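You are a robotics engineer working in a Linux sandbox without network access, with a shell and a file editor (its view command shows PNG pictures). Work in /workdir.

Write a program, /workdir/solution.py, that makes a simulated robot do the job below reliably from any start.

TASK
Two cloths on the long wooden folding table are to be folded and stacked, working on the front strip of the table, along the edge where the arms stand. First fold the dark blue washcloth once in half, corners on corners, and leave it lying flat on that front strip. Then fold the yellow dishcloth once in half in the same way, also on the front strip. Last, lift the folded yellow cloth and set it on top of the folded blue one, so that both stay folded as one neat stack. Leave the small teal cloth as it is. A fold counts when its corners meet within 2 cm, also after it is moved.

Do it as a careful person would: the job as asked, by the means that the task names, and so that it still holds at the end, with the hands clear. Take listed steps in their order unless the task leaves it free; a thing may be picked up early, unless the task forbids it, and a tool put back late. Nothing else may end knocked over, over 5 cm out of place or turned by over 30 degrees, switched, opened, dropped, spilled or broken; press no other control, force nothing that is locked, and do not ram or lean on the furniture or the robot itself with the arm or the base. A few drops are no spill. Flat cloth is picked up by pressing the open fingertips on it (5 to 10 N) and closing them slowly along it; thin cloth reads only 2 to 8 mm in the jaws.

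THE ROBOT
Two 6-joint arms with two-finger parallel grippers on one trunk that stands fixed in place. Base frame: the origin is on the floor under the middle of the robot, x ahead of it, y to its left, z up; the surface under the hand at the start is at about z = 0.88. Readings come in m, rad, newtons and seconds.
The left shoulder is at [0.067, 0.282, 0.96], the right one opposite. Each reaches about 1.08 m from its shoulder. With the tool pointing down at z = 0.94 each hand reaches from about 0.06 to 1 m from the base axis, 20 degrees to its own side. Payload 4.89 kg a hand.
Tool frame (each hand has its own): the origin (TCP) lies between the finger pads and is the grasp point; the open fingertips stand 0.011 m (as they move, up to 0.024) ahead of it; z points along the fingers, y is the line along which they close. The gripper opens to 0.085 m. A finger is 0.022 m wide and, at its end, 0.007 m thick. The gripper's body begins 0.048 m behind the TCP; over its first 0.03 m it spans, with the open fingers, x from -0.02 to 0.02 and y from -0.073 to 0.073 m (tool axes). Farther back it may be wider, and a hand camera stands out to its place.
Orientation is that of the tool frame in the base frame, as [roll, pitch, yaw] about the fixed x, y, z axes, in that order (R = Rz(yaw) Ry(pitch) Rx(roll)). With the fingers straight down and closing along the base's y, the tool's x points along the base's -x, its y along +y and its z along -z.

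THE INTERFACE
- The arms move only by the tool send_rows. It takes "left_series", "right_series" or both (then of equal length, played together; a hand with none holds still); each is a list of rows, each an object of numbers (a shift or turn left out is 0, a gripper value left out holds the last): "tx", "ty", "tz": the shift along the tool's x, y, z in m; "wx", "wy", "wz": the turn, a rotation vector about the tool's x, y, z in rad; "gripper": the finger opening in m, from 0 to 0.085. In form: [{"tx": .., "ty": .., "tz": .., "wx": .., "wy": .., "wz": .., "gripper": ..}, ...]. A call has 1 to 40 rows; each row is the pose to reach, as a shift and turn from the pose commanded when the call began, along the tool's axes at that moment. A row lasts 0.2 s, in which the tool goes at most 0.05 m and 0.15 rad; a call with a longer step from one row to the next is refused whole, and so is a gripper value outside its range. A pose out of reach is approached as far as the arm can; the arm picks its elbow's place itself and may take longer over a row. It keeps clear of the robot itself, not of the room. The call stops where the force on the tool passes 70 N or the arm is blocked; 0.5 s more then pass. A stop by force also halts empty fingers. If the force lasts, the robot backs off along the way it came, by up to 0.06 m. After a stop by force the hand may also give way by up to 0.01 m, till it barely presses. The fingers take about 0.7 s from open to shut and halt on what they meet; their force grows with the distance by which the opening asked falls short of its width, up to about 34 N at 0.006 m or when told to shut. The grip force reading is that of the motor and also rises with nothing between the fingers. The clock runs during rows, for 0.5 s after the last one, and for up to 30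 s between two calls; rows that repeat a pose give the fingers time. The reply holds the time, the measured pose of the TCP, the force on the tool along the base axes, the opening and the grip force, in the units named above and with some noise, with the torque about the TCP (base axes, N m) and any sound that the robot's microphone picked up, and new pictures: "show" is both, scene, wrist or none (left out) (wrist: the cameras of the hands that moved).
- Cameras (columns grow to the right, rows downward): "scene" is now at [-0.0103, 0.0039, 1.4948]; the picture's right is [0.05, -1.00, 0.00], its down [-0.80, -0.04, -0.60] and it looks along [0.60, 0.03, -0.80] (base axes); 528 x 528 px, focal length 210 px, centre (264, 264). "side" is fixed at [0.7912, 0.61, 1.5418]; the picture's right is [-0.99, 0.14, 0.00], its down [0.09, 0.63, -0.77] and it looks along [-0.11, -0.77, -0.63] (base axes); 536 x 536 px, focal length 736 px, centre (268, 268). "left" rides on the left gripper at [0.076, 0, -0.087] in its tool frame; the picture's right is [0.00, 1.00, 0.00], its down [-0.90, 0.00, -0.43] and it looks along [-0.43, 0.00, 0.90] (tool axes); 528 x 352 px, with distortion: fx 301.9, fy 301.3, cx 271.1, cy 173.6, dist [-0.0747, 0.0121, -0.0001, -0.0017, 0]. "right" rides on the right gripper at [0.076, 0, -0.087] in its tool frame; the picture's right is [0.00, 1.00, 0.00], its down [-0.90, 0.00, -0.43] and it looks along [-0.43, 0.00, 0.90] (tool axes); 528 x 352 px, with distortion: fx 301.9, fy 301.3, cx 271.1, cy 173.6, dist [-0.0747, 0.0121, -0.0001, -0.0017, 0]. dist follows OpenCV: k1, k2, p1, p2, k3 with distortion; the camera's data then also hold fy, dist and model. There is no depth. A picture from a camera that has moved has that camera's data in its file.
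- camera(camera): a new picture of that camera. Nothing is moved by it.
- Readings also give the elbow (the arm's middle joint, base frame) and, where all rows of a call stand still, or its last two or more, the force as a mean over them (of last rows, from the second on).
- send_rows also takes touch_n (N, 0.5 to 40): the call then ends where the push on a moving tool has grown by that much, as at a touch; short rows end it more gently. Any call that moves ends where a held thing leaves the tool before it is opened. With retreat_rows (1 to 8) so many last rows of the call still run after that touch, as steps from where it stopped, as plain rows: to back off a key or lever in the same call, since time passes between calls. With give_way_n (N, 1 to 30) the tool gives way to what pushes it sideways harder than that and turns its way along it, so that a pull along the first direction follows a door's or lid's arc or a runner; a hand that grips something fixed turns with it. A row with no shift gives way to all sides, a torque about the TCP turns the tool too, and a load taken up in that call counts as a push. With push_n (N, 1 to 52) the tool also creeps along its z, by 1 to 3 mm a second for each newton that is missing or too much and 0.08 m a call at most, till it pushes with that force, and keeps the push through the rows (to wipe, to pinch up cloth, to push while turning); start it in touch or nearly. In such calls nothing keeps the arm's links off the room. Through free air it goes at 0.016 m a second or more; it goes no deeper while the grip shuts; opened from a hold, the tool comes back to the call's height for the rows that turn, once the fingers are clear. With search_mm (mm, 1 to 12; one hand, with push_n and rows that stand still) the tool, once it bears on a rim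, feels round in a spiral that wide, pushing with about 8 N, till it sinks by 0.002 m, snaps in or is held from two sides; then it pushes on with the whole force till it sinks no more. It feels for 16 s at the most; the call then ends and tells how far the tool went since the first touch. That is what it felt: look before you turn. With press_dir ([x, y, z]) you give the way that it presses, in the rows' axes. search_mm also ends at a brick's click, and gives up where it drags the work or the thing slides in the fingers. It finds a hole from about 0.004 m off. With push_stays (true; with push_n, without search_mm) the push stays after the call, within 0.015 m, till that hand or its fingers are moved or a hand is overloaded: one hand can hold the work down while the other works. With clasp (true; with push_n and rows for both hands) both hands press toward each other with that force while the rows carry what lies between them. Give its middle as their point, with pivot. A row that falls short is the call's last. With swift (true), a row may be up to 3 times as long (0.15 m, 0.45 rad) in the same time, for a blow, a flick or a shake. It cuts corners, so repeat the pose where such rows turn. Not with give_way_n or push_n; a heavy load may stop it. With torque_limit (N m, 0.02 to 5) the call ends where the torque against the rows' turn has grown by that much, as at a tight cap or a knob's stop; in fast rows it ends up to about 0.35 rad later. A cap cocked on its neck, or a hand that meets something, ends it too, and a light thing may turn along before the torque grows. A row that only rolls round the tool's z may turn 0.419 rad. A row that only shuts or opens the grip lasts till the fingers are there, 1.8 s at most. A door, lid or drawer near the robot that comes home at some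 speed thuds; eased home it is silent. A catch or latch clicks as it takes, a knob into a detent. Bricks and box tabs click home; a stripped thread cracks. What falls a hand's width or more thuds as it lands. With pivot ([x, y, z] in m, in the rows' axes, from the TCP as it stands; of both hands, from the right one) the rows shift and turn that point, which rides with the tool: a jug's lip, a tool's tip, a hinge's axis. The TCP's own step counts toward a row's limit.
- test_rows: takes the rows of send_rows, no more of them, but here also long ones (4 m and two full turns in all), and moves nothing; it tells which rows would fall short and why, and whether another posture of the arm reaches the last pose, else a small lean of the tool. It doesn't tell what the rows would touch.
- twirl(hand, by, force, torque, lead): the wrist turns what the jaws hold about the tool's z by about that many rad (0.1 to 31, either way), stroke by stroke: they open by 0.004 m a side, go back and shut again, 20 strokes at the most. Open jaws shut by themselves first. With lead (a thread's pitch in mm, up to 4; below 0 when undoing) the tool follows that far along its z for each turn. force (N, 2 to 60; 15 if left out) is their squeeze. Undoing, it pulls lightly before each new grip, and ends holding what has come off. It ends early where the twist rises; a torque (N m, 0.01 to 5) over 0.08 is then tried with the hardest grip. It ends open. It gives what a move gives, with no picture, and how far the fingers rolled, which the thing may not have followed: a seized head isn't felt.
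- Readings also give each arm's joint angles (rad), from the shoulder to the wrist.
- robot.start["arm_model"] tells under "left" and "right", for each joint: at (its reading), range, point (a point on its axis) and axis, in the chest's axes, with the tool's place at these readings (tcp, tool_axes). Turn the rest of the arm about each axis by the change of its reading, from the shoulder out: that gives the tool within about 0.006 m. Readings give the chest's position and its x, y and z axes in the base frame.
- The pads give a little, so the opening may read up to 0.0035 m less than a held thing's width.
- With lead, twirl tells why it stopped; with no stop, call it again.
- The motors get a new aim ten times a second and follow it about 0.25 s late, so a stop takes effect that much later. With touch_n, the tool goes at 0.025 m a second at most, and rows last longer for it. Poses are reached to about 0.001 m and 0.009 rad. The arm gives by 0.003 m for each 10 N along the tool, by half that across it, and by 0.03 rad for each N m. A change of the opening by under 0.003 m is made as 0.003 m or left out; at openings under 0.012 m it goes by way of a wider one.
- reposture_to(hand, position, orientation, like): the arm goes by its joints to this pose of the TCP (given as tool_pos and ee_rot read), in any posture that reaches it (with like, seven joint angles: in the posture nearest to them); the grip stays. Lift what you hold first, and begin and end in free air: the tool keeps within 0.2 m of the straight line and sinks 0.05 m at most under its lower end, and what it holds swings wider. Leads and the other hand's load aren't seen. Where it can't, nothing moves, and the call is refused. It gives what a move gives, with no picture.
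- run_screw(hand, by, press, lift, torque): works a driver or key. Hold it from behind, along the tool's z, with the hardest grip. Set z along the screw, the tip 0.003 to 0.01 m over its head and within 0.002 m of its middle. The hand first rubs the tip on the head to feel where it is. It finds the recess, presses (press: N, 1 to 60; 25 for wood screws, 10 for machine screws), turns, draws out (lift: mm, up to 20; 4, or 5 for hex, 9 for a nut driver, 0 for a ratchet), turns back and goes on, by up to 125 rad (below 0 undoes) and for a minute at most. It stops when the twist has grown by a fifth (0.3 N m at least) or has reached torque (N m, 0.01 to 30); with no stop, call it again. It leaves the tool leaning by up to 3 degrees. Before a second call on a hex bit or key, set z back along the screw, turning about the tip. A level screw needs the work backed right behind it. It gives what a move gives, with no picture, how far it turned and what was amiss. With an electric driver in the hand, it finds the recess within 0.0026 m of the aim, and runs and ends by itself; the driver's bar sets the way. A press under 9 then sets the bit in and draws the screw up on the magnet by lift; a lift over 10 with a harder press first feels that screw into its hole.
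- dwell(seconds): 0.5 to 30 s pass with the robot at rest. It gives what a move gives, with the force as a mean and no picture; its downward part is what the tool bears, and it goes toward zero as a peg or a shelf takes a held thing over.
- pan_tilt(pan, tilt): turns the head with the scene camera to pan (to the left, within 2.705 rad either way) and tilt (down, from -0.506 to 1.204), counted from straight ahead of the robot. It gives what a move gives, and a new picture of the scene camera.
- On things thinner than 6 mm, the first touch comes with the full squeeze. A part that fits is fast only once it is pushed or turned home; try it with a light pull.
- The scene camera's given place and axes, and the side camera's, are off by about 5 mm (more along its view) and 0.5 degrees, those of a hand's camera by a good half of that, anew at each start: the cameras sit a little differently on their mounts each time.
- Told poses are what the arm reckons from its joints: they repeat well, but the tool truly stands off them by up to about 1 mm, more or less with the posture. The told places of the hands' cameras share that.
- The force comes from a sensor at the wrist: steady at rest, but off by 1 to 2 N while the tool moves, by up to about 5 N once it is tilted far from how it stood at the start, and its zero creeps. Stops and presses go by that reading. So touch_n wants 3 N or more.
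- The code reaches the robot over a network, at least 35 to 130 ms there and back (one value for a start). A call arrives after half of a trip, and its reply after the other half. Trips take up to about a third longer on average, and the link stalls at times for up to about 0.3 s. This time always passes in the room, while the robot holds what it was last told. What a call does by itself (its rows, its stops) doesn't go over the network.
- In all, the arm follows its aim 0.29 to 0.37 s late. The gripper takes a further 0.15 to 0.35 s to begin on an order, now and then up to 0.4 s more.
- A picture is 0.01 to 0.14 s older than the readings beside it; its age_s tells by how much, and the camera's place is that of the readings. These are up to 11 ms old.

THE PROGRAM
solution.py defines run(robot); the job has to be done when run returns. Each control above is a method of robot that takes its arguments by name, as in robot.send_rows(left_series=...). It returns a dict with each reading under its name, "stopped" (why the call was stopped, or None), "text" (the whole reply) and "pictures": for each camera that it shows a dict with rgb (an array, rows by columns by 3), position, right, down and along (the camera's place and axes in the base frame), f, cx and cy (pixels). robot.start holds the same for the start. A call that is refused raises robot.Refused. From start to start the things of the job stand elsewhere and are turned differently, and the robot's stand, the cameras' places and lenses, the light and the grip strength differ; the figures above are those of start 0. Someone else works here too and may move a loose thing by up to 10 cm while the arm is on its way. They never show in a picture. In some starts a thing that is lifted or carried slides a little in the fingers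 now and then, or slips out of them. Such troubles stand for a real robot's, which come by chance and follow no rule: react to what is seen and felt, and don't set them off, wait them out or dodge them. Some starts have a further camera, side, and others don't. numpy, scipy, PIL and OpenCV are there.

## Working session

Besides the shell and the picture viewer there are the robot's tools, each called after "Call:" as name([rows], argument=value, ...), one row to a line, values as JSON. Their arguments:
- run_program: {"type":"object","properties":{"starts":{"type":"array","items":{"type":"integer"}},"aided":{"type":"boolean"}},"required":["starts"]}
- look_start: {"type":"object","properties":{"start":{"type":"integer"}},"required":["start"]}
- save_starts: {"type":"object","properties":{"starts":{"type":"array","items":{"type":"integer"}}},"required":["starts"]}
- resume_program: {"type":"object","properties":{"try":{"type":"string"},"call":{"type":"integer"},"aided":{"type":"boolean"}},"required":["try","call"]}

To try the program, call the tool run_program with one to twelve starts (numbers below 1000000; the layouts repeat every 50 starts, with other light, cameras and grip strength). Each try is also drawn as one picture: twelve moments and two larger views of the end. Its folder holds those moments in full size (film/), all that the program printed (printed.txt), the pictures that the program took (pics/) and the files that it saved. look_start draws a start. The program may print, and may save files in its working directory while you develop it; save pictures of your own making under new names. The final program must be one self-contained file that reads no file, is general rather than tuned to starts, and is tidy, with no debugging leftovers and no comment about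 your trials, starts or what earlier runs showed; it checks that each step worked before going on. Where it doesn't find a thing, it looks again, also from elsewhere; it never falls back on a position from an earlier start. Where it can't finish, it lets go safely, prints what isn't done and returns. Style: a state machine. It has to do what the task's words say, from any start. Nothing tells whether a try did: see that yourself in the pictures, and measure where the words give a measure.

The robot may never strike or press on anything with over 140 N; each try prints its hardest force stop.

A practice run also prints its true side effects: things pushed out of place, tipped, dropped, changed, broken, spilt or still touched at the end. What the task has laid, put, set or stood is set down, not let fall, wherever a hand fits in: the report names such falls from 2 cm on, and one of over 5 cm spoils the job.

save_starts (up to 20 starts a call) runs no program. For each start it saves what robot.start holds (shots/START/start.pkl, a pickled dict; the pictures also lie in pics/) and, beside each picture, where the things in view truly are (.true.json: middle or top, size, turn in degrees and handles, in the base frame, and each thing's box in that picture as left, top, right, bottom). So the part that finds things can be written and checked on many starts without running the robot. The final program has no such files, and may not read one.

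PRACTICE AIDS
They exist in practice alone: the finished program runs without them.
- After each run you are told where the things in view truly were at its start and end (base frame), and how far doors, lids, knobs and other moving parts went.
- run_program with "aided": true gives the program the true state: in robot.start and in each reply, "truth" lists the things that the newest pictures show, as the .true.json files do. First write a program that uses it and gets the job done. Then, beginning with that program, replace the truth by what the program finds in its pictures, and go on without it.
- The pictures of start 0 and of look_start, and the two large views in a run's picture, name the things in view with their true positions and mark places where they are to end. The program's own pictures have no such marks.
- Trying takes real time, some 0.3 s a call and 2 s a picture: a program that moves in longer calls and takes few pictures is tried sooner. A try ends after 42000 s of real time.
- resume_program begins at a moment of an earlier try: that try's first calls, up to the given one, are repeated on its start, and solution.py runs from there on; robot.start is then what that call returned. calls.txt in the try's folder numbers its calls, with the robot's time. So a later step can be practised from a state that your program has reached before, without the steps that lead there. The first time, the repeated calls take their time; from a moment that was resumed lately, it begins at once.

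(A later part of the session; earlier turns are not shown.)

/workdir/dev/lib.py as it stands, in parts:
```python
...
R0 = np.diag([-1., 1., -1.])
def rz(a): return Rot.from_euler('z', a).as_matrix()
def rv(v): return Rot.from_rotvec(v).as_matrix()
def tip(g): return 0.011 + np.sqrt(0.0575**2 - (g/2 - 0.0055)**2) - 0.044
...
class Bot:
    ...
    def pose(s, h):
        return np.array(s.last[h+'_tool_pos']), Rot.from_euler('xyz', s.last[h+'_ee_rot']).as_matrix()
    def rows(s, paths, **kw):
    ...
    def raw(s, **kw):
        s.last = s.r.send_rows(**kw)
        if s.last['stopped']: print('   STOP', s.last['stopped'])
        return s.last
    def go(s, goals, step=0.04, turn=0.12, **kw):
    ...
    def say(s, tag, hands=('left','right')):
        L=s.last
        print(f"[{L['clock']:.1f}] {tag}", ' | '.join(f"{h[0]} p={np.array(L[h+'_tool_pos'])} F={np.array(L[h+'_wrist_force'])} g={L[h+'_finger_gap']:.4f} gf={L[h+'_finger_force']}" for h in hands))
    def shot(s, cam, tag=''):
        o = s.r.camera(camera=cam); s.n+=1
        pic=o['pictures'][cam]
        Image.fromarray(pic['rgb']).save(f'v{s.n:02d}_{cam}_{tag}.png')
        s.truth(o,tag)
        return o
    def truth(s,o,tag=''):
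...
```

```bash
cd /workdir; ls runs/002_start0 runs/002_start0/*/; grep -v yell runs/002_start0/printed.txt | cut -c1-220 | head -50; cat runs/002_start0/calls.txt | cut -c1-150 | head -8
cat > dev/mont.py <<'E'
import sys,glob
from PIL import Image, ImageDraw
cols=int(sys.argv[1]); sc=float(sys.argv[2]); fs=sys.argv[3:]
ims=[Image.open(f).convert('RGB') for f in fs]
w=int(max(m.width for m in ims)*sc); h=int(max(m.height for m in ims)*sc)
W=Image.new('RGB',(w*cols,h*((len(ims)+cols-1)//cols)))
for i,(f,m) in enumerate(zip(fs,ims)):
    m=m.resize((int(m.width*sc),int(m.height*sc)),Image.LANCZOS); ImageDraw.Draw(m).text((3,3),'/'.join(f.split('/')[-2:]),fill=(255,0,0)); W.paste(m,(i%cols*w,i//cols*h))
W.save('/tmp/m.png')
E
python3 dev/mont.py 3 1 runs/002_start0/v*.png
```

```text
runs/002_start0:
calls.txt
film
film.png
pics
printed.txt
solution.py
v01_right_above.png
v02_right_press.png
v03_right_half.png
v04_right_shut.png
v05_left_shut.png
v06_right_arc0.png
v07_right_arc1.png
v08_right_arc2.png
v09_right_arc3.png
v10_right_open.png
v11_right_end.png
v12_left_end.png

runs/002_start0/film/:
00_0s.png
01_8s.png
02_8s.png
03_13s.png
04_13s.png
05_21s.png
06_21s.png
07_27s.png
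08_27s.png
09_33s.png
10_33s.png
11_33s.png

runs/002_start0/pics/:
000_left.json
000_left.png
000_right.json
000_right.png
000_scene.json
000_scene.png
000_side.json
000_side.png
005_right.json
005_right.png
009_right.json
009_right.png
011_right.json
011_right.png
014_right.json
014_right.png
015_left.json
015_left.png
017_right.json
017_right.png
019_right.json
019_right.png
022_right.json
022_right.png
024_right.json
024_right.png
026_right.json
026_right.png
029_right.json
029_right.png
030_left.json
030_left.png
     start blue [[0.421, 0.135, 0.883], [0.429, -0.063, 0.883], [0.628, -0.055, 0.884], [0.62, 0.142, 0.884]] top 0.885 {'centre': [0.528, 0.038, 0.883], 'lies_open': 1.0}
   STOP stopped in row 20 (right hand): the arm was blocked (forearm on something outside); the commanded pose is now the measured one
[9.7] above l p=[0.6118 0.0436 0.9204] F=[ 0.4 -0.5 -0.1] g=0.0504 gf=0.1 | r p=[ 0.5413 -0.1389  0.9655] F=[ 2.5 -0.1  0.3] g=0.0851 gf=0.1
     above blue [[0.421, 0.135, 0.883], [0.429, -0.063, 0.883], [0.628, -0.055, 0.884], [0.62, 0.142, 0.884]] top 0.885 {'centre': [0.528, 0.038, 0.883], 'lies_open': 1.0}
   STOP stopped in row 7 (left hand): the force on the tool changed by as much as was asked; the commanded pose now lies on the row's line, as far along as the tool got
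[11.9] touch l p=[0.6122 0.0433 0.9043] F=[ 1.1 -0.4  2.3] g=0.0504 gf=0.1 | r p=[ 0.5413 -0.139   0.9656] F=[2.5 0.1 0.7] g=0.0851 gf=0.0
clock: 11.9
left_tool_pos: [0.6122, 0.0433, 0.9043]
left_ee_rot: [-3.138, 0.002, 1.609]
left_wrist_force: [1.1, -0.4, 2.3]
left_wrist_torque: [0.09, 0.2, -0.01]
left_finger_gap: 0.0504
left_finger_force: 0.1
left_joint angles: [0.396, 0.515, 0.0, 1.543, 2.056, 1.567, -1.136]
left_elbow: [0.2501, 0.333, 1.3299]
right_tool_pos: [0.5413, -0.139, 0.9656]
right_ee_rot: [-1.96, -0.812, -0.439]
right_wrist_force: [2.5, 0.1, 0.7]
right_wrist_torque: [-0.07, 0.05, 0.28]
right_finger_gap: 0.0851
right_finger_force: 0.0
right_joint angles: [-0.086, 0.536, 0.0, 2.457, 4.142, 0.689, -2.756]
right_elbow: [0.2767, -0.4321, 1.3249]
left joints allow a turn about the tool's z of: [1.92, -4.189]
the right forearm leant on something, up to 10 N
chest position: [-0.0002, 0.0002, 0.9599]
chest axes: [[1.0, 0.0, 0.0003], [0.0, 1.0, -0.0002], [-0.0003, 0.0002, 1.0]]
head pan, tilt: [0.052, 0.932]
hardest press of base, trunk or arm so far: 35 N
stops so far: 1
stopped in row 7 (left hand): the force on the tool changed by as much as was asked; the commanded pose now lies on the row's line, as far along as the tool got
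[13.5] press l p=[0.6122 0.0431 0.9034] F=[ 1.1 -0.2  6.3] g=0.0508 gf=0.6 | r p=[ 0.5413 -0.139   0.9656] F=[2.6 0.3 0.4] g=0.0851 gf=0.1
     press blue [[0.421, 0.135, 0.883], [0.429, -0.063, 0.883], [0.628, -0.056, 0.884], [0.62, 0.141, 0.884]] top 0.885 {'centre': [0.528, 0.038, 0.883], 'lies_open': 1.0}
[17.2] half l p=[0.6117 0.0426 0.9064] F=[-1.8 -0.4  6.9] g=0.0231 gf=1.8 | r p=[ 0.5412 -0.1392  0.9656] F=[2.6 0.2 0.4] g=0.0851 gf=0.1
     half blue [[0.435, 0.136, 0.883], [0.441, -0.061, 0.883], [0.639, -0.053, 0.883], [0.634, 0.137, 0.883]] top 0.899 {'centre': [0.539, 0.038, 0.884], 'lies_open': 0.99}
[20.9] shut l p=[0.6117 0.0429 0.9067] F=[-0.4 -0.1  7.7] g=0.0048 gf=21.0 | r p=[ 0.5412 -0.1392  0.9656] F=[2.4 0.1 0.2] g=0.0851 gf=0.0
     shut blue [[0.445, 0.136, 0.883], [0.45, -0.06, 0.883], [0.647, -0.048, 0.883], [0.643, 0.13, 0.883]] top 0.901 {'centre': [0.547, 0.039, 0.884], 'lies_open': 0.94}
     shut blue [[0.445, 0.136, 0.883], [0.45, -0.06, 0.883], [0.647, -0.048, 0.883], [0.643, 0.13, 0.883]] top 0.901 {'centre': [0.547, 0.039, 0.884], 'lies_open': 0.94}
[23.0] arc l p=[0.5869 0.0418 0.961 ] F=[ 0.3 -0.8 -0.1] g=0.0048 gf=21.3 | r p=[ 0.5413 -0.1392  0.9655] F=[2.6 0.2 0.4] g=0.0851 gf=0.2
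     arc0 blue [[0.445, 0.137, 0.883], [0.452, -0.061, 0.883], [0.631, -0.021, 0.902], [0.617, 0.091, 0.894]] top 0.955 {'centre': [0.54, 0.038, 0.9], 'lies_open': 0.81}
[24.9] arc l p=[0.5277 0.0401 0.9891] F=[ 0.  -0.6  1. ] g=0.0048 gf=21.0 | r p=[ 0.5413 -0.1392  0.9655] F=[2.5 0.2 0.4] g=0.0851 gf=0.0
     arc1 blue [[0.445, 0.137, 0.883], [0.452, -0.061, 0.883], [0.581, 0.014, 0.924], [0.555, 0.103, 0.928]] top 0.983 {'centre': [0.517, 0.04, 0.913], 'lies_open': 0.55}
[26.9] arc l p=[0.4677 0.0368 0.9715] F=[ 0.6 -0.7  0. ] g=0.0048 gf=20.8 | r p=[ 0.5413 -0.1392  0.9655] F=[2.4 0.3 0.5] g=0.0851 gf=0.1
     arc2 blue [[0.445, 0.137, 0.883], [0.452, -0.061, 0.883], [0.503, -0.042, 0.923], [0.502, 0.103, 0.917]] top 0.966 {'centre': [0.484, 0.037, 0.906], 'lies_open': 0.38}
[28.8] arc l p=[0.4428 0.0366 0.9216] F=[ 0.1 -0.3 -0.1] g=0.0048 gf=21.2 | r p=[ 0.5414 -0.1392  0.9654] F=[2.5 0.1 0.3] g=0.0851 gf=0.0
     arc3 blue [[0.445, 0.137, 0.883], [0.452, -0.061, 0.883], [0.492, -0.038, 0.896], [0.472, 0.121, 0.894]] top 0.916 {'centre': [0.475, 0.038, 0.89], 'lies_open': 0.43}
[31.3] open l p=[0.4428 0.0366 0.9217] F=[ 0.  -0.5  0.3] g=0.0400 gf=0.1 | r p=[ 0.5414 -0.1392  0.9655] F=[2.7 0.2 0.7] g=0.0851 gf=0.1
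     open blue [[0.445, 0.137, 0.883], [0.452, -0.061, 0.883], [0.493, -0.041, 0.896], [0.469, 0.125, 0.894]] top 0.915 {'centre': [0.475, 0.038, 0.89], 'lies_open': 0.43}
     end blue [[0.445, 0.137, 0.883], [0.452, -0.061, 0.883], [0.493, -0.041, 0.896], [0.469, 0.125, 0.894]] top 0.915 {'centre': [0.475, 0.038, 0.89], 'lies_open': 0.43}
     end blue [[0.445, 0.137, 0.883], [0.452, -0.061, 0.883], [0.493, -0.041, 0.896], [0.469, 0.125, 0.894]] top 0.915 {'centre': [0.475, 0.038, 0.89], 'lies_open': 0.43}
1 3.5 s send_rows
2 8.0 s send_rows
3 9.7 s send_rows
4 9.8 s camera
5 11.9 s send_rows
6 13.5 s send_rows
7 13.6 s camera
8 17.2 s send_rows
```

View /tmp/m.png

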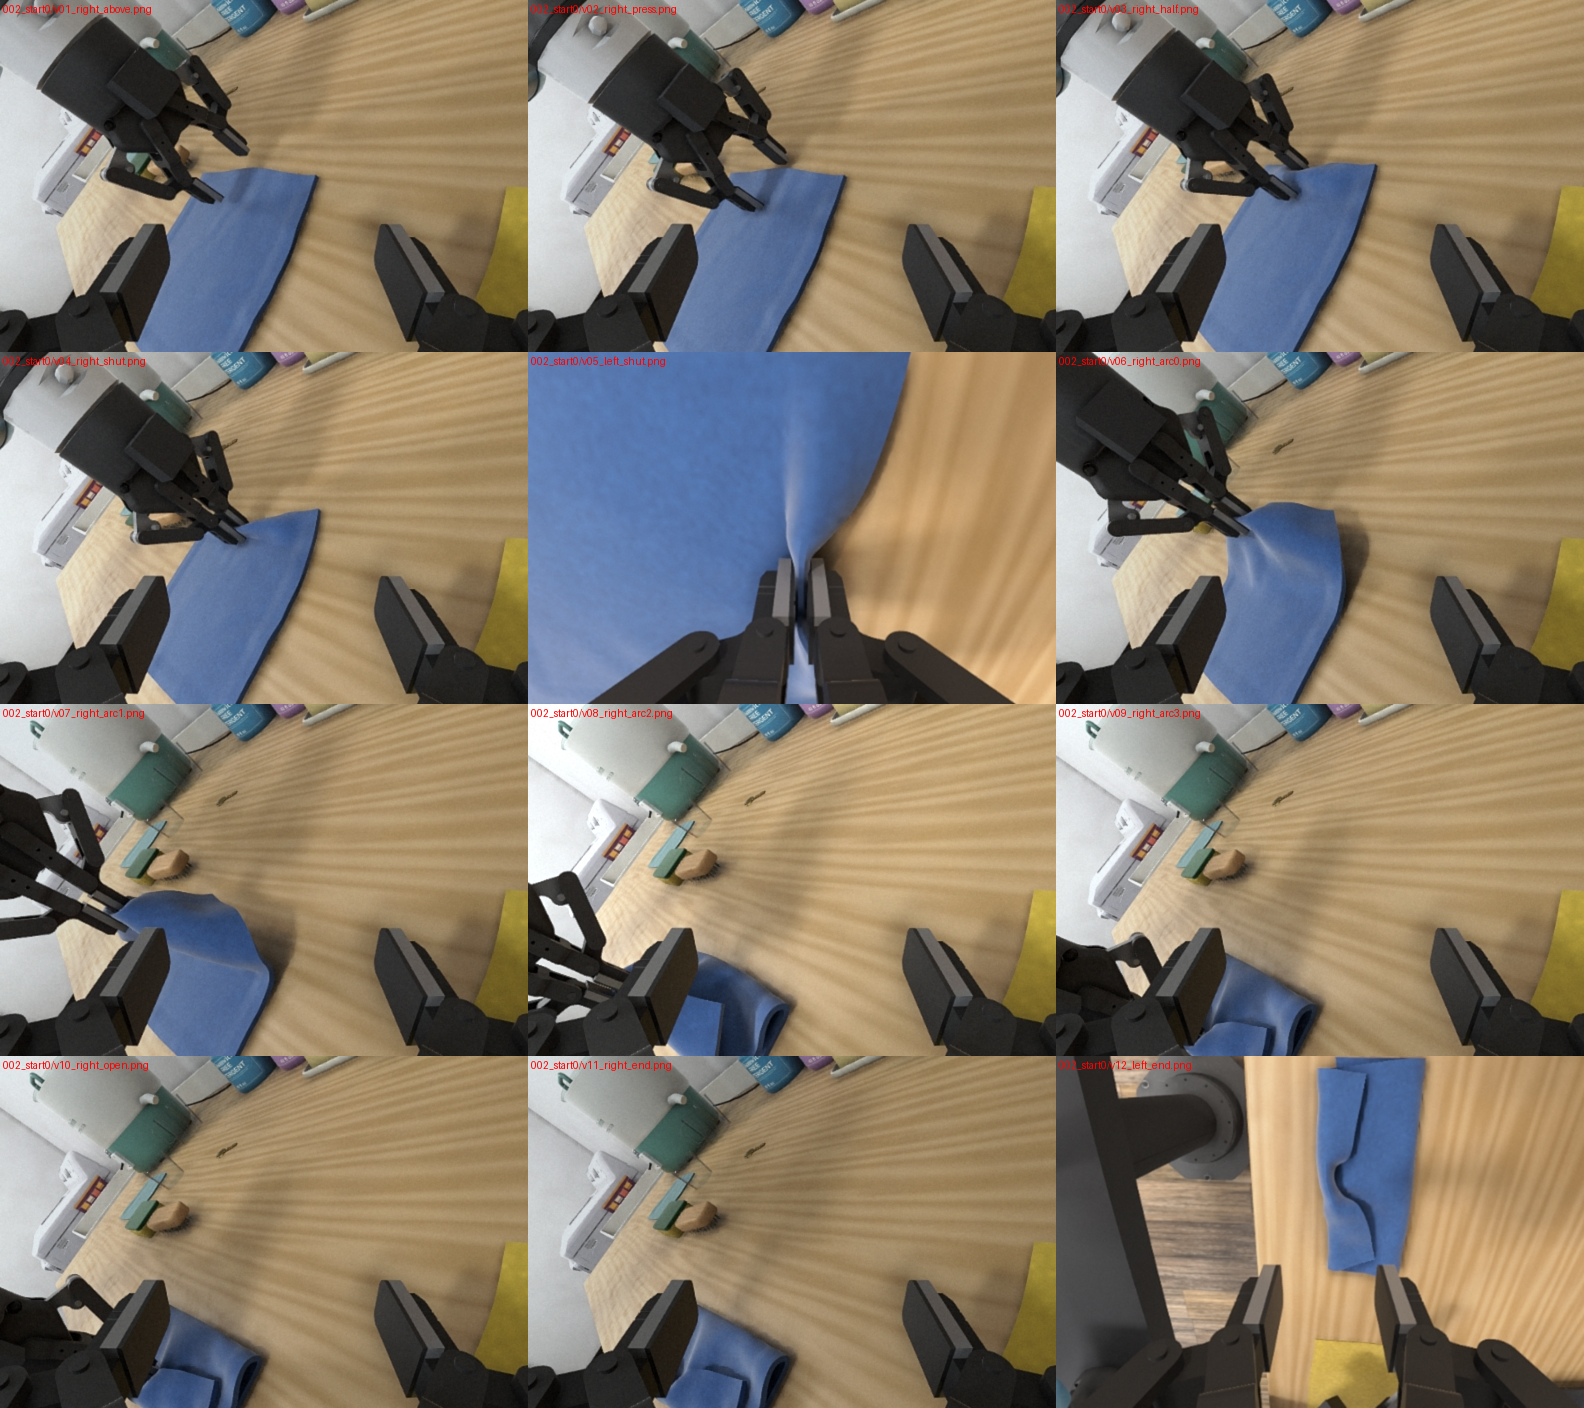

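```bash
cd /workdir/dev; python3 - <<'E'
import pickle,json
d={}
for s in range(20):
    st=pickle.load(open(f'../shots/{s}/start.pkl','rb')); d[s]=st['left_tool_pos']+st['right_tool_pos']
open('ids.py','w').write('IDS='+repr(d)+'''
def start_id(robot):
    v=np.array(list(robot.start['left_tool_pos'])+list(robot.start['right_tool_pos']))
    return min(IDS,key=lambda k:np.linalg.norm(np.array(IDS[k])-v))
''')
E
cat > e2.py <<'E'
Z=np.array([0,0,1.]); H=('left','right'); ZT=0.88
def unit(v):
    v=np.array(v,float); v[2]=0; return v/np.linalg.norm(v)
def hand_R(h,u,tilt=0):
    # u: direction far->near ; tilt>0 leans the body toward u
    yaw=np.arctan2(-u[1],-u[0])
    R=rz(yaw+(-np.pi/2 if h=='left' else np.pi/2))@R0
    return rv(np.cross(Z,u)*tilt)@R
def pinch(b,pts,inward,u,P,tag):
    # pts: where the inner finger's face stands
    g0=P['g0']
    R={h:hand_R(h,u) for h in H}
    c={h:pts[h]-inward*g0/2 for h in H}
    for h in H: c[h][2]=ZT+tip(g0)+0.012
    b.go({h:(c[h]+0.06*Z,R[h],g0) for h in H})
    b.go({h:(c[h],R[h],g0) for h in H},step=0.02); b.say('above')
    b.raw(left_series=[{}]*6,right_series=[{}]*6,push_n=P['F']); b.say('press')
    b.shot('left',tag+'press')
    gs=list(np.arange(g0-0.004,0.0,-0.004))+[0.0]*5
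    a={}
    for h in H:
        _,Rh=b.pose(h); sg=np.sign(Rh[:,1]@inward)
        a[h+'_series']=[{'gripper':float(max(g,0)),'ty':float(sg*P['follow']*(g0-max(g,0.004))/2)} for g in gs]
    b.raw(**a,push_n=P['F']); b.say('shut')
    b.shot('left',tag+'shut'); b.shot('right')
def tips(b):
    return {h:b.pose(h)[0]+b.pose(h)[1][:,2]*tip(0.004) for h in H}
def path(b,pts,u,tilts,**kw):
    paths={}
    for h in H:
        paths[h]=[]
        for p,t in zip(pts[h],tilts):
            R=hand_R(h,u,t); paths[h].append((p-R[:,2]*tip(0.004),R,None))
    b.rows(paths,**kw)
def release(b,u,P,tag):
    b.raw(left_series=[{'gripper':0.02}]*2,right_series=[{'gripper':0.02}]*2); b.say('open'); b.shot('left',tag+'open')
    b.go({h:(b.pose(h)[0]-b.pose(h)[1][:,2]*0.04,b.pose(h)[1],None) for h in H},step=0.01)
    b.go({h:(b.pose(h)[0]+0.10*Z-u*0.05,hand_R(h,u),0.085) for h in H})
    b.shot('left',tag+'done'); b.shot('right')
def corners(b,name):
    C=np.array(b.truth(b.r.camera(camera='scene'))[name]['own_corners']); return C
def fold(b,name,P):
    C=corners(b,name); near={'left':C[0],'right':C[1]}; far={'left':C[3],'right':C[2]}
    v=unit(far['left']-far['right']); u=np.cross(Z,v); sg={'left':1,'right':-1}
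    pinch(b,{h:far[h]+u*P['d']-v*sg[h]*P['inset'] for h in H},u,u,P,name)
    C=corners(b,name); near={'left':C[0],'right':C[1]}
    t0=tips(b); pts={}
    n=20
    for h in H:
        e=near[h]-v*sg[h]*P['inset']-u*P['short']; e[2]=ZT+P['zend']
        A=np.linspace(0,np.pi,n+1)[1:]
        pts[h]=[t0[h]+(e-t0[h])*(1-np.cos(a))/2+Z*P['hgt']*np.sin(a) for a in A]
    tl=np.linspace(0,P['tilt'],n+1)[1:]
    for i,j in((0,10),(10,16),(16,20)):
        path(b,{h:pts[h][i:j] for h in H},u,tl[i:j]); b.say('arc'); b.shot('left',name+'arc')
    release(b,u,P,name)
def stack(b,P):
    C=corners(b,'yell'); B=corners(b,'blue')
    near={'left':(C[0]+C[3])/2,'right':(C[1]+C[2])/2}; sg={'left':1,'right':-1}
    v=unit(near['left']-near['right']); u=np.cross(Z,v)
    pinch(b,{h:near[h]-u*P['d2']-v*sg[h]*P['inset'] for h in H},-u,u,P,'st')
    t0=tips(b); n=10; W=0.085
    A=np.linspace(0,np.pi/2,n+1)[1:]
    path(b,{h:[t0[h]-u*W*(1-np.cos(a))*0.8+Z*0.13*np.sin(a) for a in A] for h in H},u,[0]*n); b.say('up'); b.shot('left','stup')
    bn={'left':(B[0]+B[3])/2,'right':(B[1]+B[2])/2}; v2=unit(bn['left']-bn['right']); u2=np.cross(Z,v2)
    m=(bn['left']+bn['right'])/2; half=np.linalg.norm(t0['left']-t0['right'])/2
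    e={h:m+v2*sg[h]*half-u2*0.015 for h in H}
    for h in H: e[h][2]=ZT+0.025
    b.go({h:(e[h]-u2*W+Z*(0.11+0.024),hand_R(h,u2),None) for h in H},step=0.02); b.say('over'); b.shot('left','stover'); b.shot('scene')
    n=14; S=np.linspace(0,1,n+1)[1:]
    pts={h:[e[h]-u2*W+Z*z for z in (0.1,0.09,0.08)]+[e[h]-u2*W*(1-s)+Z*0.075*(1-s**1.5) for s in S] for h in H}
    tl=[0,0,0]+list(S*P['tilt'])
    for i,j in((0,8),(8,17)):
        path(b,{h:pts[h][i:j] for h in H},u2,tl[i:j]); b.say('lay'); b.shot('left','stlay')
    release(b,u2,P,'st')
def run(robot):
    b=Bot(robot); k=start_id(robot)
    P=dict(g0=0.028,F=7,follow=1,d=0.02,d2=0.022,inset=0.014,short=0.012,zend=0.018,hgt=0.07,tilt=0.5)
    P.update({0:{},9:dict(follow=0),10:dict(d=0.014,g0=0.024,tilt=0.8),12:dict(d=0.026,g0=0.034,tilt=0.8)}[k]); print(k,P)
    fold(b,'blue',P); fold(b,'yell',P); stack(b,P)
    b.shot('scene','end')
E
cat lib.py ids.py e2.py > ../solution.py
```

```text
(no output)
```

Call:
run_program(starts=[0,9,10,12], aided=true)

```text
start 0: the program ran to its end; ended at 78 s after 67 calls; force stops 0; side effects: none; picture: runs/003_start0/film.png
truly, at the start (base frame, m): blue washcloth middle [0.528, 0.038, 0.883], its own corners [[0.421, 0.135, 0.883], [0.429, -0.063, 0.883], [0.628, -0.055, 0.884], [0.62, 0.142, 0.884]], 100% lying open; folding table front top [0.495, 0.04, 0.88], turned -90.0 degrees; yellow dishcloth middle [0.528, -0.262, 0.881], its own corners [[0.434, -0.168, 0.881], [0.421, -0.336, 0.881], [0.617, -0.352, 0.883], [0.631, -0.185, 0.881]], 100% lying open; sponge middle [0.625, 0.37, 0.896]; stain brush middle [0.625, 0.24, 0.897], turned -80.0 degrees; kitchen scale tare button middle [0.664, -0.385, 0.899], slid to -0.0 (shut 0.0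, open 0.002); dosing cup middle [0.735, 0.41, 0.91], turned -90.0 degrees; kitchen scale middle [0.75, -0.33, 0.889], turned -90.0 degrees; brass door key middle [0.785, 0.245, 0.881], turned -70.0 degrees; sock drawer middle [0.597, -0.18, 0.75], slid to -0.0 (shut 0.0, open 0.336); teal baby washcloth middle [0.699, 0.577, 0.883], its own corners [[0.627, 0.649, 0.884], [0.629, 0.511, 0.883], [0.766, 0.508, 0.885], [0.765, 0.646, 0.883]], 100% lying open; stain kit drawer middle [0.597, 0.26, 0.75], slid to 0.0 (shut 0.0, open 0.336); detergent pump middle [1.017, 0.34, 1.046], slid to -0.0 (shut 0.0, open 0.018); clothes peg leg middle [0.933, -0.233, 0.889], turned to -0.0 degrees (shut 0.0, open 22.0); clothes peg middle [0.935, -0.222, 0.889], turned 0.0 degrees; clothes peg middle [0.935, -0.256, 0.889], turned 0.0 degrees
truly, at the end (base frame, m): blue washcloth middle [0.468, 0.035, 0.886], its own corners [[0.427, 0.135, 0.883], [0.432, -0.062, 0.883], [0.417, -0.063, 0.887], [0.413, 0.133, 0.885]], 58% lying open; folding table front top [0.495, 0.04, 0.88], turned -90.0 degrees; yellow dishcloth middle [0.468, 0.03, 0.901], its own corners [[0.456, 0.034, 0.893], [0.431, -0.04, 0.893], [0.423, -0.043, 0.897], [0.429, 0.12, 0.9]], 44% lying open; stain brush middle [0.625, 0.24, 0.897], turned -80.0 degrees; sponge middle [0.625, 0.37, 0.896]; sock drawer middle [0.597, -0.18, 0.75], slid to -0.0 (shut 0.0, open 0.336); stain kit drawer middle [0.597, 0.26, 0.75], slid to 0.0 (shut 0.0, open 0.336); brass door key middle [0.785, 0.245, 0.881], turned -70.0 degrees; kitchen scale tare button middle [0.664, -0.385, 0.899], slid to -0.0 (shut 0.0, open 0.002); dosing cup middle [0.735, 0.41, 0.91], turned -90.0 degrees
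truly, parts that move: kitchen scale tare button slides from 0 (shut) to 2 (open) mm: -0 at the start, -0 to -0 on the way, -0 at the end; sock drawer slides from 0 (shut) to 336 (open) mm: -0 at the start, -0 to -0 on the way, -0 at the end; stain kit drawer slides from 0 (shut) to 336 (open) mm: 0 at the start, 0 to 0 on the way, 0 at the end; detergent pump slides from 0 (shut) to 18 (open) mm: -0 at the start, -0 to -0 on the way, -0 at the end; clothes peg leg turns from 0 (shut) to 22 (open) degrees: -0 at the start, -0 to -0 on the way, -0 at the end; clothes peg leg turns from 0 (shut) to 22 (open) degrees: -0 at the start, -0 to -0 on the way, -0 at the end; clothes peg leg turns from 0 (shut) to 22 (open) degrees: -0 at the start, -0 to -0 on the way, -0 at the end; clothes peg leg turns from 0 (shut) to 22 (open) degrees: -0 at the start, -0 to -0 on the way, -0 at the end
 gf=9.9
     stover blue [[0.427, 0.135, 0.883], [0.432, -0.062, 0.883], [0.417, -0.063, 0.887], [0.413, 0.133, 0.885]] top 0.897 {'centre': [0.468, 0.035, 0.887], 'lies_open': 0.57}
     stover yell [[0.457, 0.037, 0.92], [0.525, -0.042, 1.016], [0.524, -0.041, 1.022], [0.519, 0.121, 1.022]] top 1.027 {'centre': [0.524, 0.03, 0.983], 'lies_open': 0.27}
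[69.2] lay l p=[0.4853 0.1054 0.9881] F=[ 1.4 -0.1 -0.2] g=0.0029 gf=33.3 | r p=[ 0.4896 -0.0315  0.9883] F=[-0.2  0.3 -0.1] g=0.0035 gf=9.0
     stlay blue [[0.427, 0.135, 0.883], [0.432, -0.062, 0.883], [0.417, -0.063, 0.887], [0.413, 0.133, 0.885]] top 0.896 {'centre': [0.468, 0.035, 0.886], 'lies_open': 0.58}
     stlay yell [[0.456, 0.035, 0.893], [0.495, -0.043, 0.965], [0.493, -0.043, 0.971], [0.488, 0.12, 0.97]] top 0.976 {'centre': [0.503, 0.029, 0.935], 'lies_open': 0.26}
[72.0] lay l p=[0.4241 0.1044 0.9256] F=[ 0.6 -1.1  0.2] g=0.0029 gf=33.8 | r p=[ 0.4267 -0.0323  0.9265] F=[ 1.1  0.7 -0.2] g=0.0035 gf=9.4
     stlay blue [[0.427, 0.135, 0.883], [0.432, -0.062, 0.883], [0.417, -0.063, 0.887], [0.413, 0.133, 0.885]] top 0.896 {'centre': [0.468, 0.035, 0.886], 'lies_open': 0.58}
     stlay yell [[0.456, 0.034, 0.893], [0.439, -0.044, 0.906], [0.436, -0.044, 0.911], [0.432, 0.119, 0.909]] top 0.925 {'centre': [0.467, 0.029, 0.905], 'lies_open': 0.39}
[73.7] open l p=[0.4244 0.104  0.9257] F=[ 0.6 -0.5 -0.1] g=0.0196 gf=0.1 | r p=[ 0.4268 -0.0324  0.9262] F=[ 1.1  0.  -0.6] g=0.0196 gf=0.1
     stopen blue [[0.427, 0.135, 0.883], [0.432, -0.062, 0.883], [0.417, -0.063, 0.887], [0.413, 0.133, 0.885]] top 0.895 {'centre': [0.468, 0.035, 0.886], 'lies_open': 0.58}
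     stopen yell [[0.456, 0.034, 0.893], [0.432, -0.04, 0.895], [0.43, -0.042, 0.906], [0.43, 0.12, 0.9]] top 0.925 {'centre': [0.468, 0.03, 0.901], 'lies_open': 0.43}
     stdone blue [[0.427, 0.135, 0.883], [0.432, -0.062, 0.883], [0.417, -0.063, 0.887], [0.413, 0.133, 0.885]] top 0.895 {'centre': [0.468, 0.035, 0.886], 'lies_open': 0.58}
     stdone yell [[0.456, 0.034, 0.893], [0.431, -0.04, 0.893], [0.423, -0.043, 0.897], [0.429, 0.12, 0.9]] top 0.925 {'centre': [0.468, 0.03, 0.901], 'lies_open': 0.44}
     end blue [[0.427, 0.135, 0.883], [0.432, -0.062, 0.883], [0.417, -0.063, 0.887], [0.413, 0.133, 0.885]] top 0.895 {'centre': [0.468, 0.035, 0.886], 'lies_open': 0.58}
     end yell [[0.456, 0.034, 0.893], [0.431, -0.04, 0.893], [0.423, -0.043, 0.897], [0.429, 0.12, 0.9]] top 0.925 {'centre': [0.468, 0.03, 0.901], 'lies_open': 0.44}

start 9: the program ran to its end; ended at 83 s after 67 calls; force stops 0; side effects: none; picture: runs/003_start9/film.png
truly, at the start (base frame, m): blue washcloth middle [0.528, 0.038, 0.883], its own corners [[0.421, 0.135, 0.883], [0.429, -0.063, 0.883], [0.628, -0.055, 0.884], [0.62, 0.142, 0.884]], 100% lying open; folding table front top [0.495, 0.04, 0.88], turned -90.0 degrees; yellow dishcloth middle [0.528, -0.262, 0.881], its own corners [[0.434, -0.168, 0.881], [0.421, -0.336, 0.881], [0.617, -0.352, 0.883], [0.631, -0.185, 0.881]], 100% lying open; sponge middle [0.606, 0.37, 0.896]; stain brush middle [0.606, 0.24, 0.897], turned -80.0 degrees; dosing cup middle [0.716, 0.41, 0.91], turned -90.0 degrees; brass door key middle [0.785, 0.245, 0.881], turned -70.0 degrees; kitchen scale tare button middle [0.664, -0.385, 0.899], slid to -0.0 (shut 0.0, open 0.002); teal baby washcloth middle [0.699,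 0.577, 0.883], its own corners [[0.627, 0.649, 0.884], [0.629, 0.511, 0.883], [0.766, 0.508, 0.885], [0.765, 0.646, 0.883]], 100% lying open; kitchen scale middle [0.75, -0.33, 0.889], turned -90.0 degrees; stain kit drawer middle [0.597, 0.26, 0.75], slid to 0.0 (shut 0.0, open 0.336); sock drawer middle [0.597, -0.18, 0.75], slid to -0.0 (shut 0.0, open 0.336); detergent pump middle [1.017, 0.34, 1.046], slid to -0.0 (shut 0.0, open 0.018); catch jug middle [0.897, 0.55, 0.928], turned -90.0 degrees; softener pump middle [1.017, 0.19, 1.046], slid to -0.0 (shut 0.0, open 0.018)
truly, at the end (base frame, m): blue washcloth middle [0.475, 0.035, 0.886], its own corners [[0.432, 0.134, 0.883], [0.441, -0.063, 0.883], [0.424, -0.064, 0.886], [0.418, 0.131, 0.885]], 58% lying open; folding table front top [0.495, 0.04, 0.88], turned -90.0 degrees; yellow dishcloth middle [0.494, 0.029, 0.894], its own corners [[0.461, 0.062, 0.891], [0.566, -0.056, 0.881], [0.434, -0.048, 0.897], [0.424, 0.116, 0.895]], 66% lying open; stain brush middle [0.606, 0.24, 0.897], turned -80.0 degrees; sponge middle [0.606, 0.37, 0.896]; sock drawer middle [0.597, -0.18, 0.75], slid to -0.0 (shut 0.0, open 0.336); stain kit drawer middle [0.597, 0.26, 0.75], slid to 0.0 (shut 0.0, open 0.336); brass door key middle [0.785, 0.245, 0.881], turned -70.0 degrees; dosing cup middle [0.716, 0.41, 0.91], turned -90.0 degrees; kitchen scale tare button middle [0.664, -0.385, 0.899], slid to -0.0 (shut 0.0, open 0.002); kitchen scale middle [0.75, -0.33, 0.889], turned -90.0 degrees
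truly, parts that move: kitchen scale tare button slides from 0 (shut) to 2 (open) mm: -0 at the start, -0 to -0 on the way, -0 at the end; stain kit drawer slides from 0 (shut) to 336 (open) mm: 0 at the start, 0 to 0 on the way, 0 at the end; sock drawer slides from 0 (shut) to 336 (open) mm: -0 at the start, -0 to -0 on the way, -0 at the end; detergent pump slides from 0 (shut) to 18 (open) mm: -0 at the start, -0 to -0 on the way, -0 at the end; softener pump slides from 0 (shut) to 18 (open) mm: -0 at the start, -0 to -0 on the way, -0 at the end; clothes peg leg turns from 0 (shut) to 22 (open) degrees: -0 at the start, -0 to -0 on the way, -0 at the end; clothes peg leg turns from 0 (shut) to 22 (open) degrees: -0 at the start, -0 to -0 on the way, -0 at the end; clothes peg leg turns from 0 (shut) to 22 (open) degrees: -0 at the start, -0 to -0 on the way, -0 at the end
over blue [[0.432, 0.134, 0.883], [0.441, -0.063, 0.883], [0.424, -0.064, 0.886], [0.418, 0.131, 0.885]] top 0.899 {'centre': [0.475, 0.035, 0.886], 'lies_open': 0.57}
     stover yell [[0.461, 0.061, 0.892], [0.564, -0.055, 0.881], [0.531, -0.041, 1.021], [0.525, 0.116, 1.027]] top 1.027 {'centre': [0.535, 0.031, 0.953], 'lies_open': 0.29}
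[74.7] lay l p=[0.4908 0.1053 0.988 ] F=[ 0.2 -0.4 -0.4] g=0.0024 gf=24.6 | r p=[ 0.4967 -0.0333  0.9884] F=[ 0.4 -0.2 -0.9] g=0.0032 gf=8.9
     stlay blue [[0.432, 0.134, 0.883], [0.441, -0.063, 0.883], [0.424, -0.064, 0.886], [0.418, 0.131, 0.885]] top 0.899 {'centre': [0.475, 0.035, 0.886], 'lies_open': 0.58}
     stlay yell [[0.461, 0.062, 0.892], [0.566, -0.056, 0.881], [0.499, -0.044, 0.971], [0.491, 0.114, 0.976]] top 0.976 {'centre': [0.52, 0.031, 0.92], 'lies_open': 0.4}
[77.3] lay l p=[0.4295 0.103  0.9264] F=[ 0.  -1.   0.2] g=0.0024 gf=25.0 | r p=[ 0.4345 -0.0335  0.9266] F=[ 1.2 -0.3 -0.8] g=0.0032 gf=9.2
     stlay blue [[0.432, 0.134, 0.883], [0.441, -0.063, 0.883], [0.424, -0.064, 0.886], [0.418, 0.131, 0.885]] top 0.896 {'centre': [0.475, 0.035, 0.886], 'lies_open': 0.58}
     stlay yell [[0.461, 0.062, 0.891], [0.565, -0.056, 0.881], [0.443, -0.045, 0.911], [0.434, 0.112, 0.915]] top 0.916 {'centre': [0.495, 0.03, 0.897], 'lies_open': 0.61}
[78.9] open l p=[0.4296 0.1031 0.9266] F=[ 0.2 -1.1  0.3] g=0.0196 gf=0.1 | r p=[ 0.4345 -0.0334  0.9266] F=[ 1.4 -0.3 -0.9] g=0.0204 gf=0.1
     stopen blue [[0.432, 0.134, 0.883], [0.441, -0.063, 0.883], [0.424, -0.064, 0.886], [0.418, 0.131, 0.885]] top 0.895 {'centre': [0.475, 0.035, 0.886], 'lies_open': 0.58}
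     stopen yell [[0.461, 0.062, 0.891], [0.566, -0.056, 0.881], [0.438, -0.046, 0.906], [0.428, 0.113, 0.91]] top 0.91 {'centre': [0.495, 0.029, 0.895], 'lies_open': 0.64}
     stdone blue [[0.432, 0.134, 0.883], [0.441, -0.063, 0.883], [0.424, -0.064, 0.886], [0.418, 0.131, 0.885]] top 0.895 {'centre': [0.475, 0.035, 0.886], 'lies_open': 0.58}
     stdone yell [[0.461, 0.062, 0.891], [0.566, -0.056, 0.881], [0.434, -0.048, 0.897], [0.424, 0.116, 0.895]] top 0.908 {'centre': [0.494, 0.029, 0.894], 'lies_open': 0.66}
     end blue [[0.432, 0.134, 0.883], [0.441, -0.063, 0.883], [0.424, -0.064, 0.886], [0.418, 0.131, 0.885]] top 0.895 {'centre': [0.475, 0.035, 0.886], 'lies_open': 0.58}
     end yell [[0.461, 0.062, 0.891], [0.566, -0.056, 0.881], [0.434, -0.048, 0.897], [0.424, 0.116, 0.895]] top 0.908 {'centre': [0.494, 0.029, 0.894], 'lies_open': 0.66}

start 10: the program ran to its end; ended at 87 s after 67 calls; force stops 0; side effects: none; picture: runs/003_start10/film.png
truly, at the start (base frame, m): blue washcloth middle [0.528, 0.038, 0.883], its own corners [[0.421, 0.135, 0.883], [0.429, -0.063, 0.883], [0.628, -0.055, 0.884], [0.62, 0.142, 0.884]], 100% lying open; folding table front top [0.495, 0.04, 0.88], turned -90.0 degrees; yellow dishcloth middle [0.528, -0.262, 0.881], its own corners [[0.434, -0.168, 0.881], [0.421, -0.336, 0.881], [0.617, -0.352, 0.883], [0.631, -0.185, 0.881]], 100% lying open; stain brush middle [0.568, 0.24, 0.897], turned -80.0 degrees; kitchen scale tare button middle [0.664, -0.385, 0.899], slid to -0.0 (shut 0.0, open 0.002); sponge middle [0.568, 0.37, 0.896]; dosing cup middle [0.678, 0.41, 0.91], turned -90.0 degrees; kitchen scale middle [0.75, -0.33, 0.889], turned -90.0 degrees; brass door key middle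 [0.785, 0.245, 0.881], turned -70.0 degrees; sock drawer middle [0.597, -0.18, 0.75], slid to -0.0 (shut 0.0, open 0.336); stain kit drawer middle [0.597, 0.26, 0.75], slid to 0.0 (shut 0.0, open 0.336); teal baby washcloth middle [0.699, 0.577, 0.883], its own corners [[0.627, 0.649, 0.884], [0.629, 0.511, 0.883], [0.766, 0.508, 0.885], [0.765, 0.646, 0.883]], 100% lying open; hand crank washer lid middle [0.841, -0.62, 1.056], turned to -0.0 degrees (shut 0.0, open 105.0)
truly, at the end (base frame, m): blue washcloth middle [0.476, 0.041, 0.886], its own corners [[0.422, 0.136, 0.883], [0.427, -0.061, 0.883], [0.422, -0.044, 0.888], [0.446, 0.148, 0.888]], 53% lying open; folding table front top [0.495, 0.04, 0.88], turned -90.0 degrees; yellow dishcloth middle [0.486, 0.039, 0.894], its own corners [[0.544, 0.123, 0.888], [0.537, -0.044, 0.89], [0.515, -0.046, 0.9], [0.529, 0.12, 0.898]], 55% lying open; stain brush middle [0.568, 0.24, 0.897], turned -80.0 degrees; sponge middle [0.568, 0.37, 0.896]; stain kit drawer middle [0.597, 0.26, 0.75], slid to 0.0 (shut 0.0, open 0.336); sock drawer middle [0.597, -0.18, 0.75], slid to -0.0 (shut 0.0, open 0.336); brass door key middle [0.785, 0.245, 0.881], turned -70.0 degrees; dosing cup middle [0.678, 0.41, 0.91], turned -90.0 degrees; kitchen scale tare button middle [0.664, -0.385, 0.899], slid to -0.0 (shut 0.0, open 0.002)
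truly, parts that move: kitchen scale tare button slides from 0 (shut) to 2 (open) mm: -0 at the start, -0 to -0 on the way, -0 at the end; sock drawer slides from 0 (shut) to 336 (open) mm: -0 at the start, -0 to -0 on the way, -0 at the end; stain kit drawer slides from 0 (shut) to 336 (open) mm: 0 at the start, 0 to 0 on the way, 0 at the end; hand crank washer lid turns from 0 (shut) to 105 (open) degrees: -0 at the start, -0 to -0 on the way, -0 at the end; clothes peg leg turns from 0 (shut) to 22 (open) degrees: -0 at the start, -0 to -0 on the way, -0 at the end; clothes peg leg turns from 0 (shut) to 22 (open) degrees: -0 at the start, -0 to -0 on the way, -0 at the end; clothes peg leg turns from 0 (shut) to 22 (open) degrees: -0 at the start, -0 to -0 on the way, -0 at the end; clothes peg leg turns from 0 (shut) to 22 (open) degrees: -0 at the start, -0 to -0 on the way, -0 at the end
0.0020 gf=41.1
     stover blue [[0.422, 0.136, 0.883], [0.427, -0.061, 0.883], [0.422, -0.044, 0.888], [0.446, 0.148, 0.887]] top 0.898 {'centre': [0.476, 0.041, 0.887], 'lies_open': 0.53}
     stover yell [[0.537, 0.126, 0.916], [0.532, -0.041, 0.915], [0.532, -0.043, 0.935], [0.539, 0.122, 0.935]] top 1.022 {'centre': [0.53, 0.039, 0.971], 'lies_open': 0.09}
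[78.4] lay l p=[0.4952 0.1099 0.9868] F=[0.6 1.4 0.6] g=0.0023 gf=6.2 | r p=[ 0.4891 -0.0272  0.988 ] F=[ 0.  -0.2  0.8] g=0.0020 gf=41.2
     stlay blue [[0.422, 0.136, 0.883], [0.427, -0.061, 0.883], [0.422, -0.044, 0.888], [0.447, 0.148, 0.887]] top 0.898 {'centre': [0.476, 0.041, 0.886], 'lies_open': 0.53}
     stlay yell [[0.541, 0.124, 0.882], [0.535, -0.043, 0.881], [0.527, -0.046, 0.894], [0.536, 0.12, 0.891]] top 0.971 {'centre': [0.51, 0.038, 0.924], 'lies_open': 0.24}
[81.1] lay l p=[0.4307 0.1131 0.9223] F=[0.7 3.6 1.8] g=0.0023 gf=7.6 | r p=[ 0.4235 -0.0245  0.9215] F=[ 1.1 -0.7  0.3] g=0.0020 gf=40.8
     stlay blue [[0.422, 0.136, 0.883], [0.427, -0.061, 0.883], [0.422, -0.044, 0.888], [0.446, 0.148, 0.887]] top 0.896 {'centre': [0.476, 0.041, 0.886], 'lies_open': 0.53}
     stlay yell [[0.544, 0.123, 0.888], [0.537, -0.045, 0.89], [0.515, -0.046, 0.9], [0.528, 0.12, 0.898]] top 0.912 {'centre': [0.486, 0.039, 0.896], 'lies_open': 0.54}
[83.0] open l p=[0.4307 0.1131 0.9221] F=[0.7 4.  2.2] g=0.0203 gf=0.0 | r p=[ 0.4235 -0.0245  0.9215] F=[ 1.2 -0.8  0.1] g=0.0200 gf=0.2
     stopen blue [[0.422, 0.136, 0.883], [0.427, -0.061, 0.883], [0.422, -0.044, 0.888], [0.446, 0.148, 0.888]] top 0.896 {'centre': [0.476, 0.041, 0.886], 'lies_open': 0.53}
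     stopen yell [[0.544, 0.123, 0.888], [0.537, -0.044, 0.89], [0.515, -0.046, 0.9], [0.529, 0.12, 0.898]] top 0.905 {'centre': [0.486, 0.039, 0.894], 'lies_open': 0.55}
     stdone blue [[0.422, 0.136, 0.883], [0.427, -0.061, 0.883], [0.422, -0.044, 0.888], [0.446, 0.148, 0.888]] top 0.896 {'centre': [0.476, 0.041, 0.886], 'lies_open': 0.53}
     stdone yell [[0.544, 0.123, 0.888], [0.537, -0.044, 0.89], [0.515, -0.046, 0.9], [0.529, 0.12, 0.898]] top 0.901 {'centre': [0.486, 0.039, 0.894], 'lies_open': 0.55}
     end blue [[0.422, 0.136, 0.883], [0.427, -0.061, 0.883], [0.422, -0.044, 0.888], [0.446, 0.148, 0.888]] top 0.896 {'centre': [0.476, 0.041, 0.886], 'lies_open': 0.53}
     end yell [[0.544, 0.123, 0.888], [0.537, -0.044, 0.89], [0.515, -0.046, 0.9], [0.529, 0.12, 0.898]] top 0.901 {'centre': [0.486, 0.039, 0.894], 'lies_open': 0.55}

start 12: the program ran to its end; ended at 82 s after 67 calls; force stops 0; side effects: none; picture: runs/003_start12/film.png
truly, at the start (base frame, m): blue washcloth middle [0.528, 0.038, 0.883], its own corners [[0.421, 0.135, 0.883], [0.429, -0.063, 0.883], [0.628, -0.055, 0.884], [0.62, 0.142, 0.884]], 100% lying open; folding table front top [0.495, 0.04, 0.88], turned -90.0 degrees; yellow dishcloth middle [0.528, -0.262, 0.881], its own corners [[0.434, -0.168, 0.881], [0.421, -0.336, 0.881], [0.617, -0.352, 0.883], [0.631, -0.185, 0.881]], 100% lying open; stain brush middle [0.573, 0.24, 0.897], turned -80.0 degrees; dosing cup middle [0.683, 0.41, 0.91], turned -90.0 degrees; sponge middle [0.573, 0.37, 0.896]; brass door key middle [0.785, 0.245, 0.881], turned -70.0 degrees; kitchen scale tare button middle [0.664, -0.385, 0.899], slid to -0.0 (shut 0.0, open 0.002); stain kit drawer middle [0.597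, 0.26, 0.75], slid to 0.0 (shut 0.0, open 0.336); teal baby washcloth middle [0.699, 0.577, 0.883], its own corners [[0.627, 0.649, 0.884], [0.629, 0.511, 0.883], [0.766, 0.508, 0.885], [0.765, 0.646, 0.883]], 100% lying open; detergent pump middle [1.017, 0.34, 1.046], slid to -0.0 (shut 0.0, open 0.018); kitchen scale middle [0.75, -0.33, 0.889], turned -90.0 degrees; softener pump middle [1.017, 0.19, 1.046], slid to -0.0 (shut 0.0, open 0.018); catch jug middle [0.897, 0.55, 0.928], turned -90.0 degrees; detergent dispenser middle [1.04, 0.34, 0.95], turned -90.0 degrees; laundry soap bar middle [0.95, 0.07, 0.898], turned -90.0 degrees
truly, at the end (base frame, m): blue washcloth middle [0.465, 0.035, 0.886], its own corners [[0.423, 0.135, 0.883], [0.43, -0.063, 0.883], [0.417, -0.063, 0.892], [0.409, 0.132, 0.885]], 57% lying open; folding table front top [0.495, 0.04, 0.88], turned -90.0 degrees; yellow dishcloth middle [0.454, 0.033, 0.897], its own corners [[0.422, 0.117, 0.907], [0.431, -0.048, 0.891], [0.417, -0.047, 0.897], [0.42, 0.113, 0.891]], 45% lying open; stain brush middle [0.573, 0.24, 0.897], turned -80.0 degrees; sponge middle [0.573, 0.37, 0.896]; sock drawer middle [0.597, -0.18, 0.75], slid to -0.0 (shut 0.0, open 0.336); stain kit drawer middle [0.597, 0.26, 0.75], slid to 0.0 (shut 0.0, open 0.336); brass door key middle [0.785, 0.245, 0.881], turned -70.0 degrees; dosing cup middle [0.683, 0.41, 0.91], turned -90.0 degrees
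truly, parts that move: kitchen scale tare button slides from 0 (shut) to 2 (open) mm: -0 at the start, -0 to -0 on the way, -0 at the end; stain kit drawer slides from 0 (shut) to 336 (open) mm: 0 at the start, 0 to 0 on the way, 0 at the end; detergent pump slides from 0 (shut) to 18 (open) mm: -0 at the start, -0 to -0 on the way, -0 at the end; softener pump slides from 0 (shut) to 18 (open) mm: -0 at the start, -0 to -0 on the way, -0 at the end; sock drawer slides from 0 (shut) to 336 (open) mm: -0 at the start, -0 to -0 on the way, -0 at the end; clothes peg leg turns from 0 (shut) to 22 (open) degrees: -0 at the start, -0 to -0 on the way, -0 at the end; clothes peg leg turns from 0 (shut) to 22 (open) degrees: -0 at the start, -0 to -0 on the way, -0 at the end; clothes peg leg turns from 0 (shut) to 22 (open) degrees: -0 at the start, -0 to -0 on the way, -0 at the end
  stover blue [[0.423, 0.135, 0.883], [0.43, -0.063, 0.883], [0.417, -0.063, 0.894], [0.409, 0.132, 0.885]] top 0.896 {'centre': [0.465, 0.035, 0.887], 'lies_open': 0.57}
     stover yell [[0.517, 0.122, 1.019], [0.524, -0.041, 1.016], [0.523, -0.043, 1.026], [0.509, 0.118, 1.01]] top 1.032 {'centre': [0.523, 0.036, 0.992], 'lies_open': 0.14}
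[73.4] lay l p=[0.4802 0.1063 0.9876] F=[ 0.9  0.2 -1.3] g=0.0029 gf=36.9 | r p=[ 0.4851 -0.0308  0.9876] F=[ 0.  -0.2 -0.9] g=0.0036 gf=11.4
     stlay blue [[0.423, 0.135, 0.883], [0.43, -0.063, 0.883], [0.417, -0.063, 0.894], [0.409, 0.132, 0.885]] top 0.896 {'centre': [0.465, 0.035, 0.886], 'lies_open': 0.57}
     stlay yell [[0.486, 0.121, 0.97], [0.493, -0.043, 0.963], [0.489, -0.044, 0.973], [0.481, 0.117, 0.959]] top 0.98 {'centre': [0.494, 0.035, 0.941], 'lies_open': 0.17}
[76.2] lay l p=[0.4148 0.1035 0.9223] F=[ 1.8 -0.7 -2.1] g=0.0029 gf=36.5 | r p=[ 0.4195 -0.0335  0.9215] F=[-0.7 -2.4 -1.4] g=0.0036 gf=10.7
     stlay blue [[0.423, 0.135, 0.883], [0.43, -0.063, 0.883], [0.418, -0.063, 0.894], [0.409, 0.132, 0.885]] top 0.894 {'centre': [0.465, 0.035, 0.886], 'lies_open': 0.57}
     stlay yell [[0.429, 0.118, 0.909], [0.439, -0.045, 0.904], [0.431, -0.047, 0.91], [0.429, 0.115, 0.898]] top 0.917 {'centre': [0.457, 0.034, 0.899], 'lies_open': 0.42}
[78.0] open l p=[0.4148 0.1035 0.9221] F=[ 1.7 -0.7 -1.9] g=0.0197 gf=0.1 | r p=[ 0.4195 -0.0334  0.9214] F=[-0.4 -2.3 -1.3] g=0.0197 gf=0.0
     stopen blue [[0.423, 0.135, 0.883], [0.43, -0.063, 0.883], [0.418, -0.063, 0.894], [0.409, 0.132, 0.885]] top 0.894 {'centre': [0.465, 0.035, 0.886], 'lies_open': 0.57}
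     stopen yell [[0.423, 0.117, 0.908], [0.434, -0.047, 0.896], [0.426, -0.047, 0.905], [0.423, 0.114, 0.892]] top 0.915 {'centre': [0.455, 0.033, 0.898], 'lies_open': 0.43}
     stdone blue [[0.423, 0.135, 0.883], [0.43, -0.063, 0.883], [0.417, -0.063, 0.892], [0.409, 0.132, 0.885]] top 0.894 {'centre': [0.465, 0.035, 0.886], 'lies_open': 0.57}
     stdone yell [[0.422, 0.117, 0.907], [0.431, -0.048, 0.891], [0.417, -0.047, 0.897], [0.42, 0.113, 0.891]] top 0.915 {'centre': [0.454, 0.033, 0.897], 'lies_open': 0.45}
     end blue [[0.423, 0.135, 0.883], [0.43, -0.063, 0.883], [0.417, -0.063, 0.892], [0.409, 0.132, 0.885]] top 0.894 {'centre': [0.465, 0.035, 0.886], 'lies_open': 0.57}
     end yell [[0.422, 0.117, 0.907], [0.431, -0.048, 0.891], [0.417, -0.047, 0.897], [0.42, 0.113, 0.891]] top 0.915 {'centre': [0.454, 0.033, 0.897], 'lies_open': 0.45}
```

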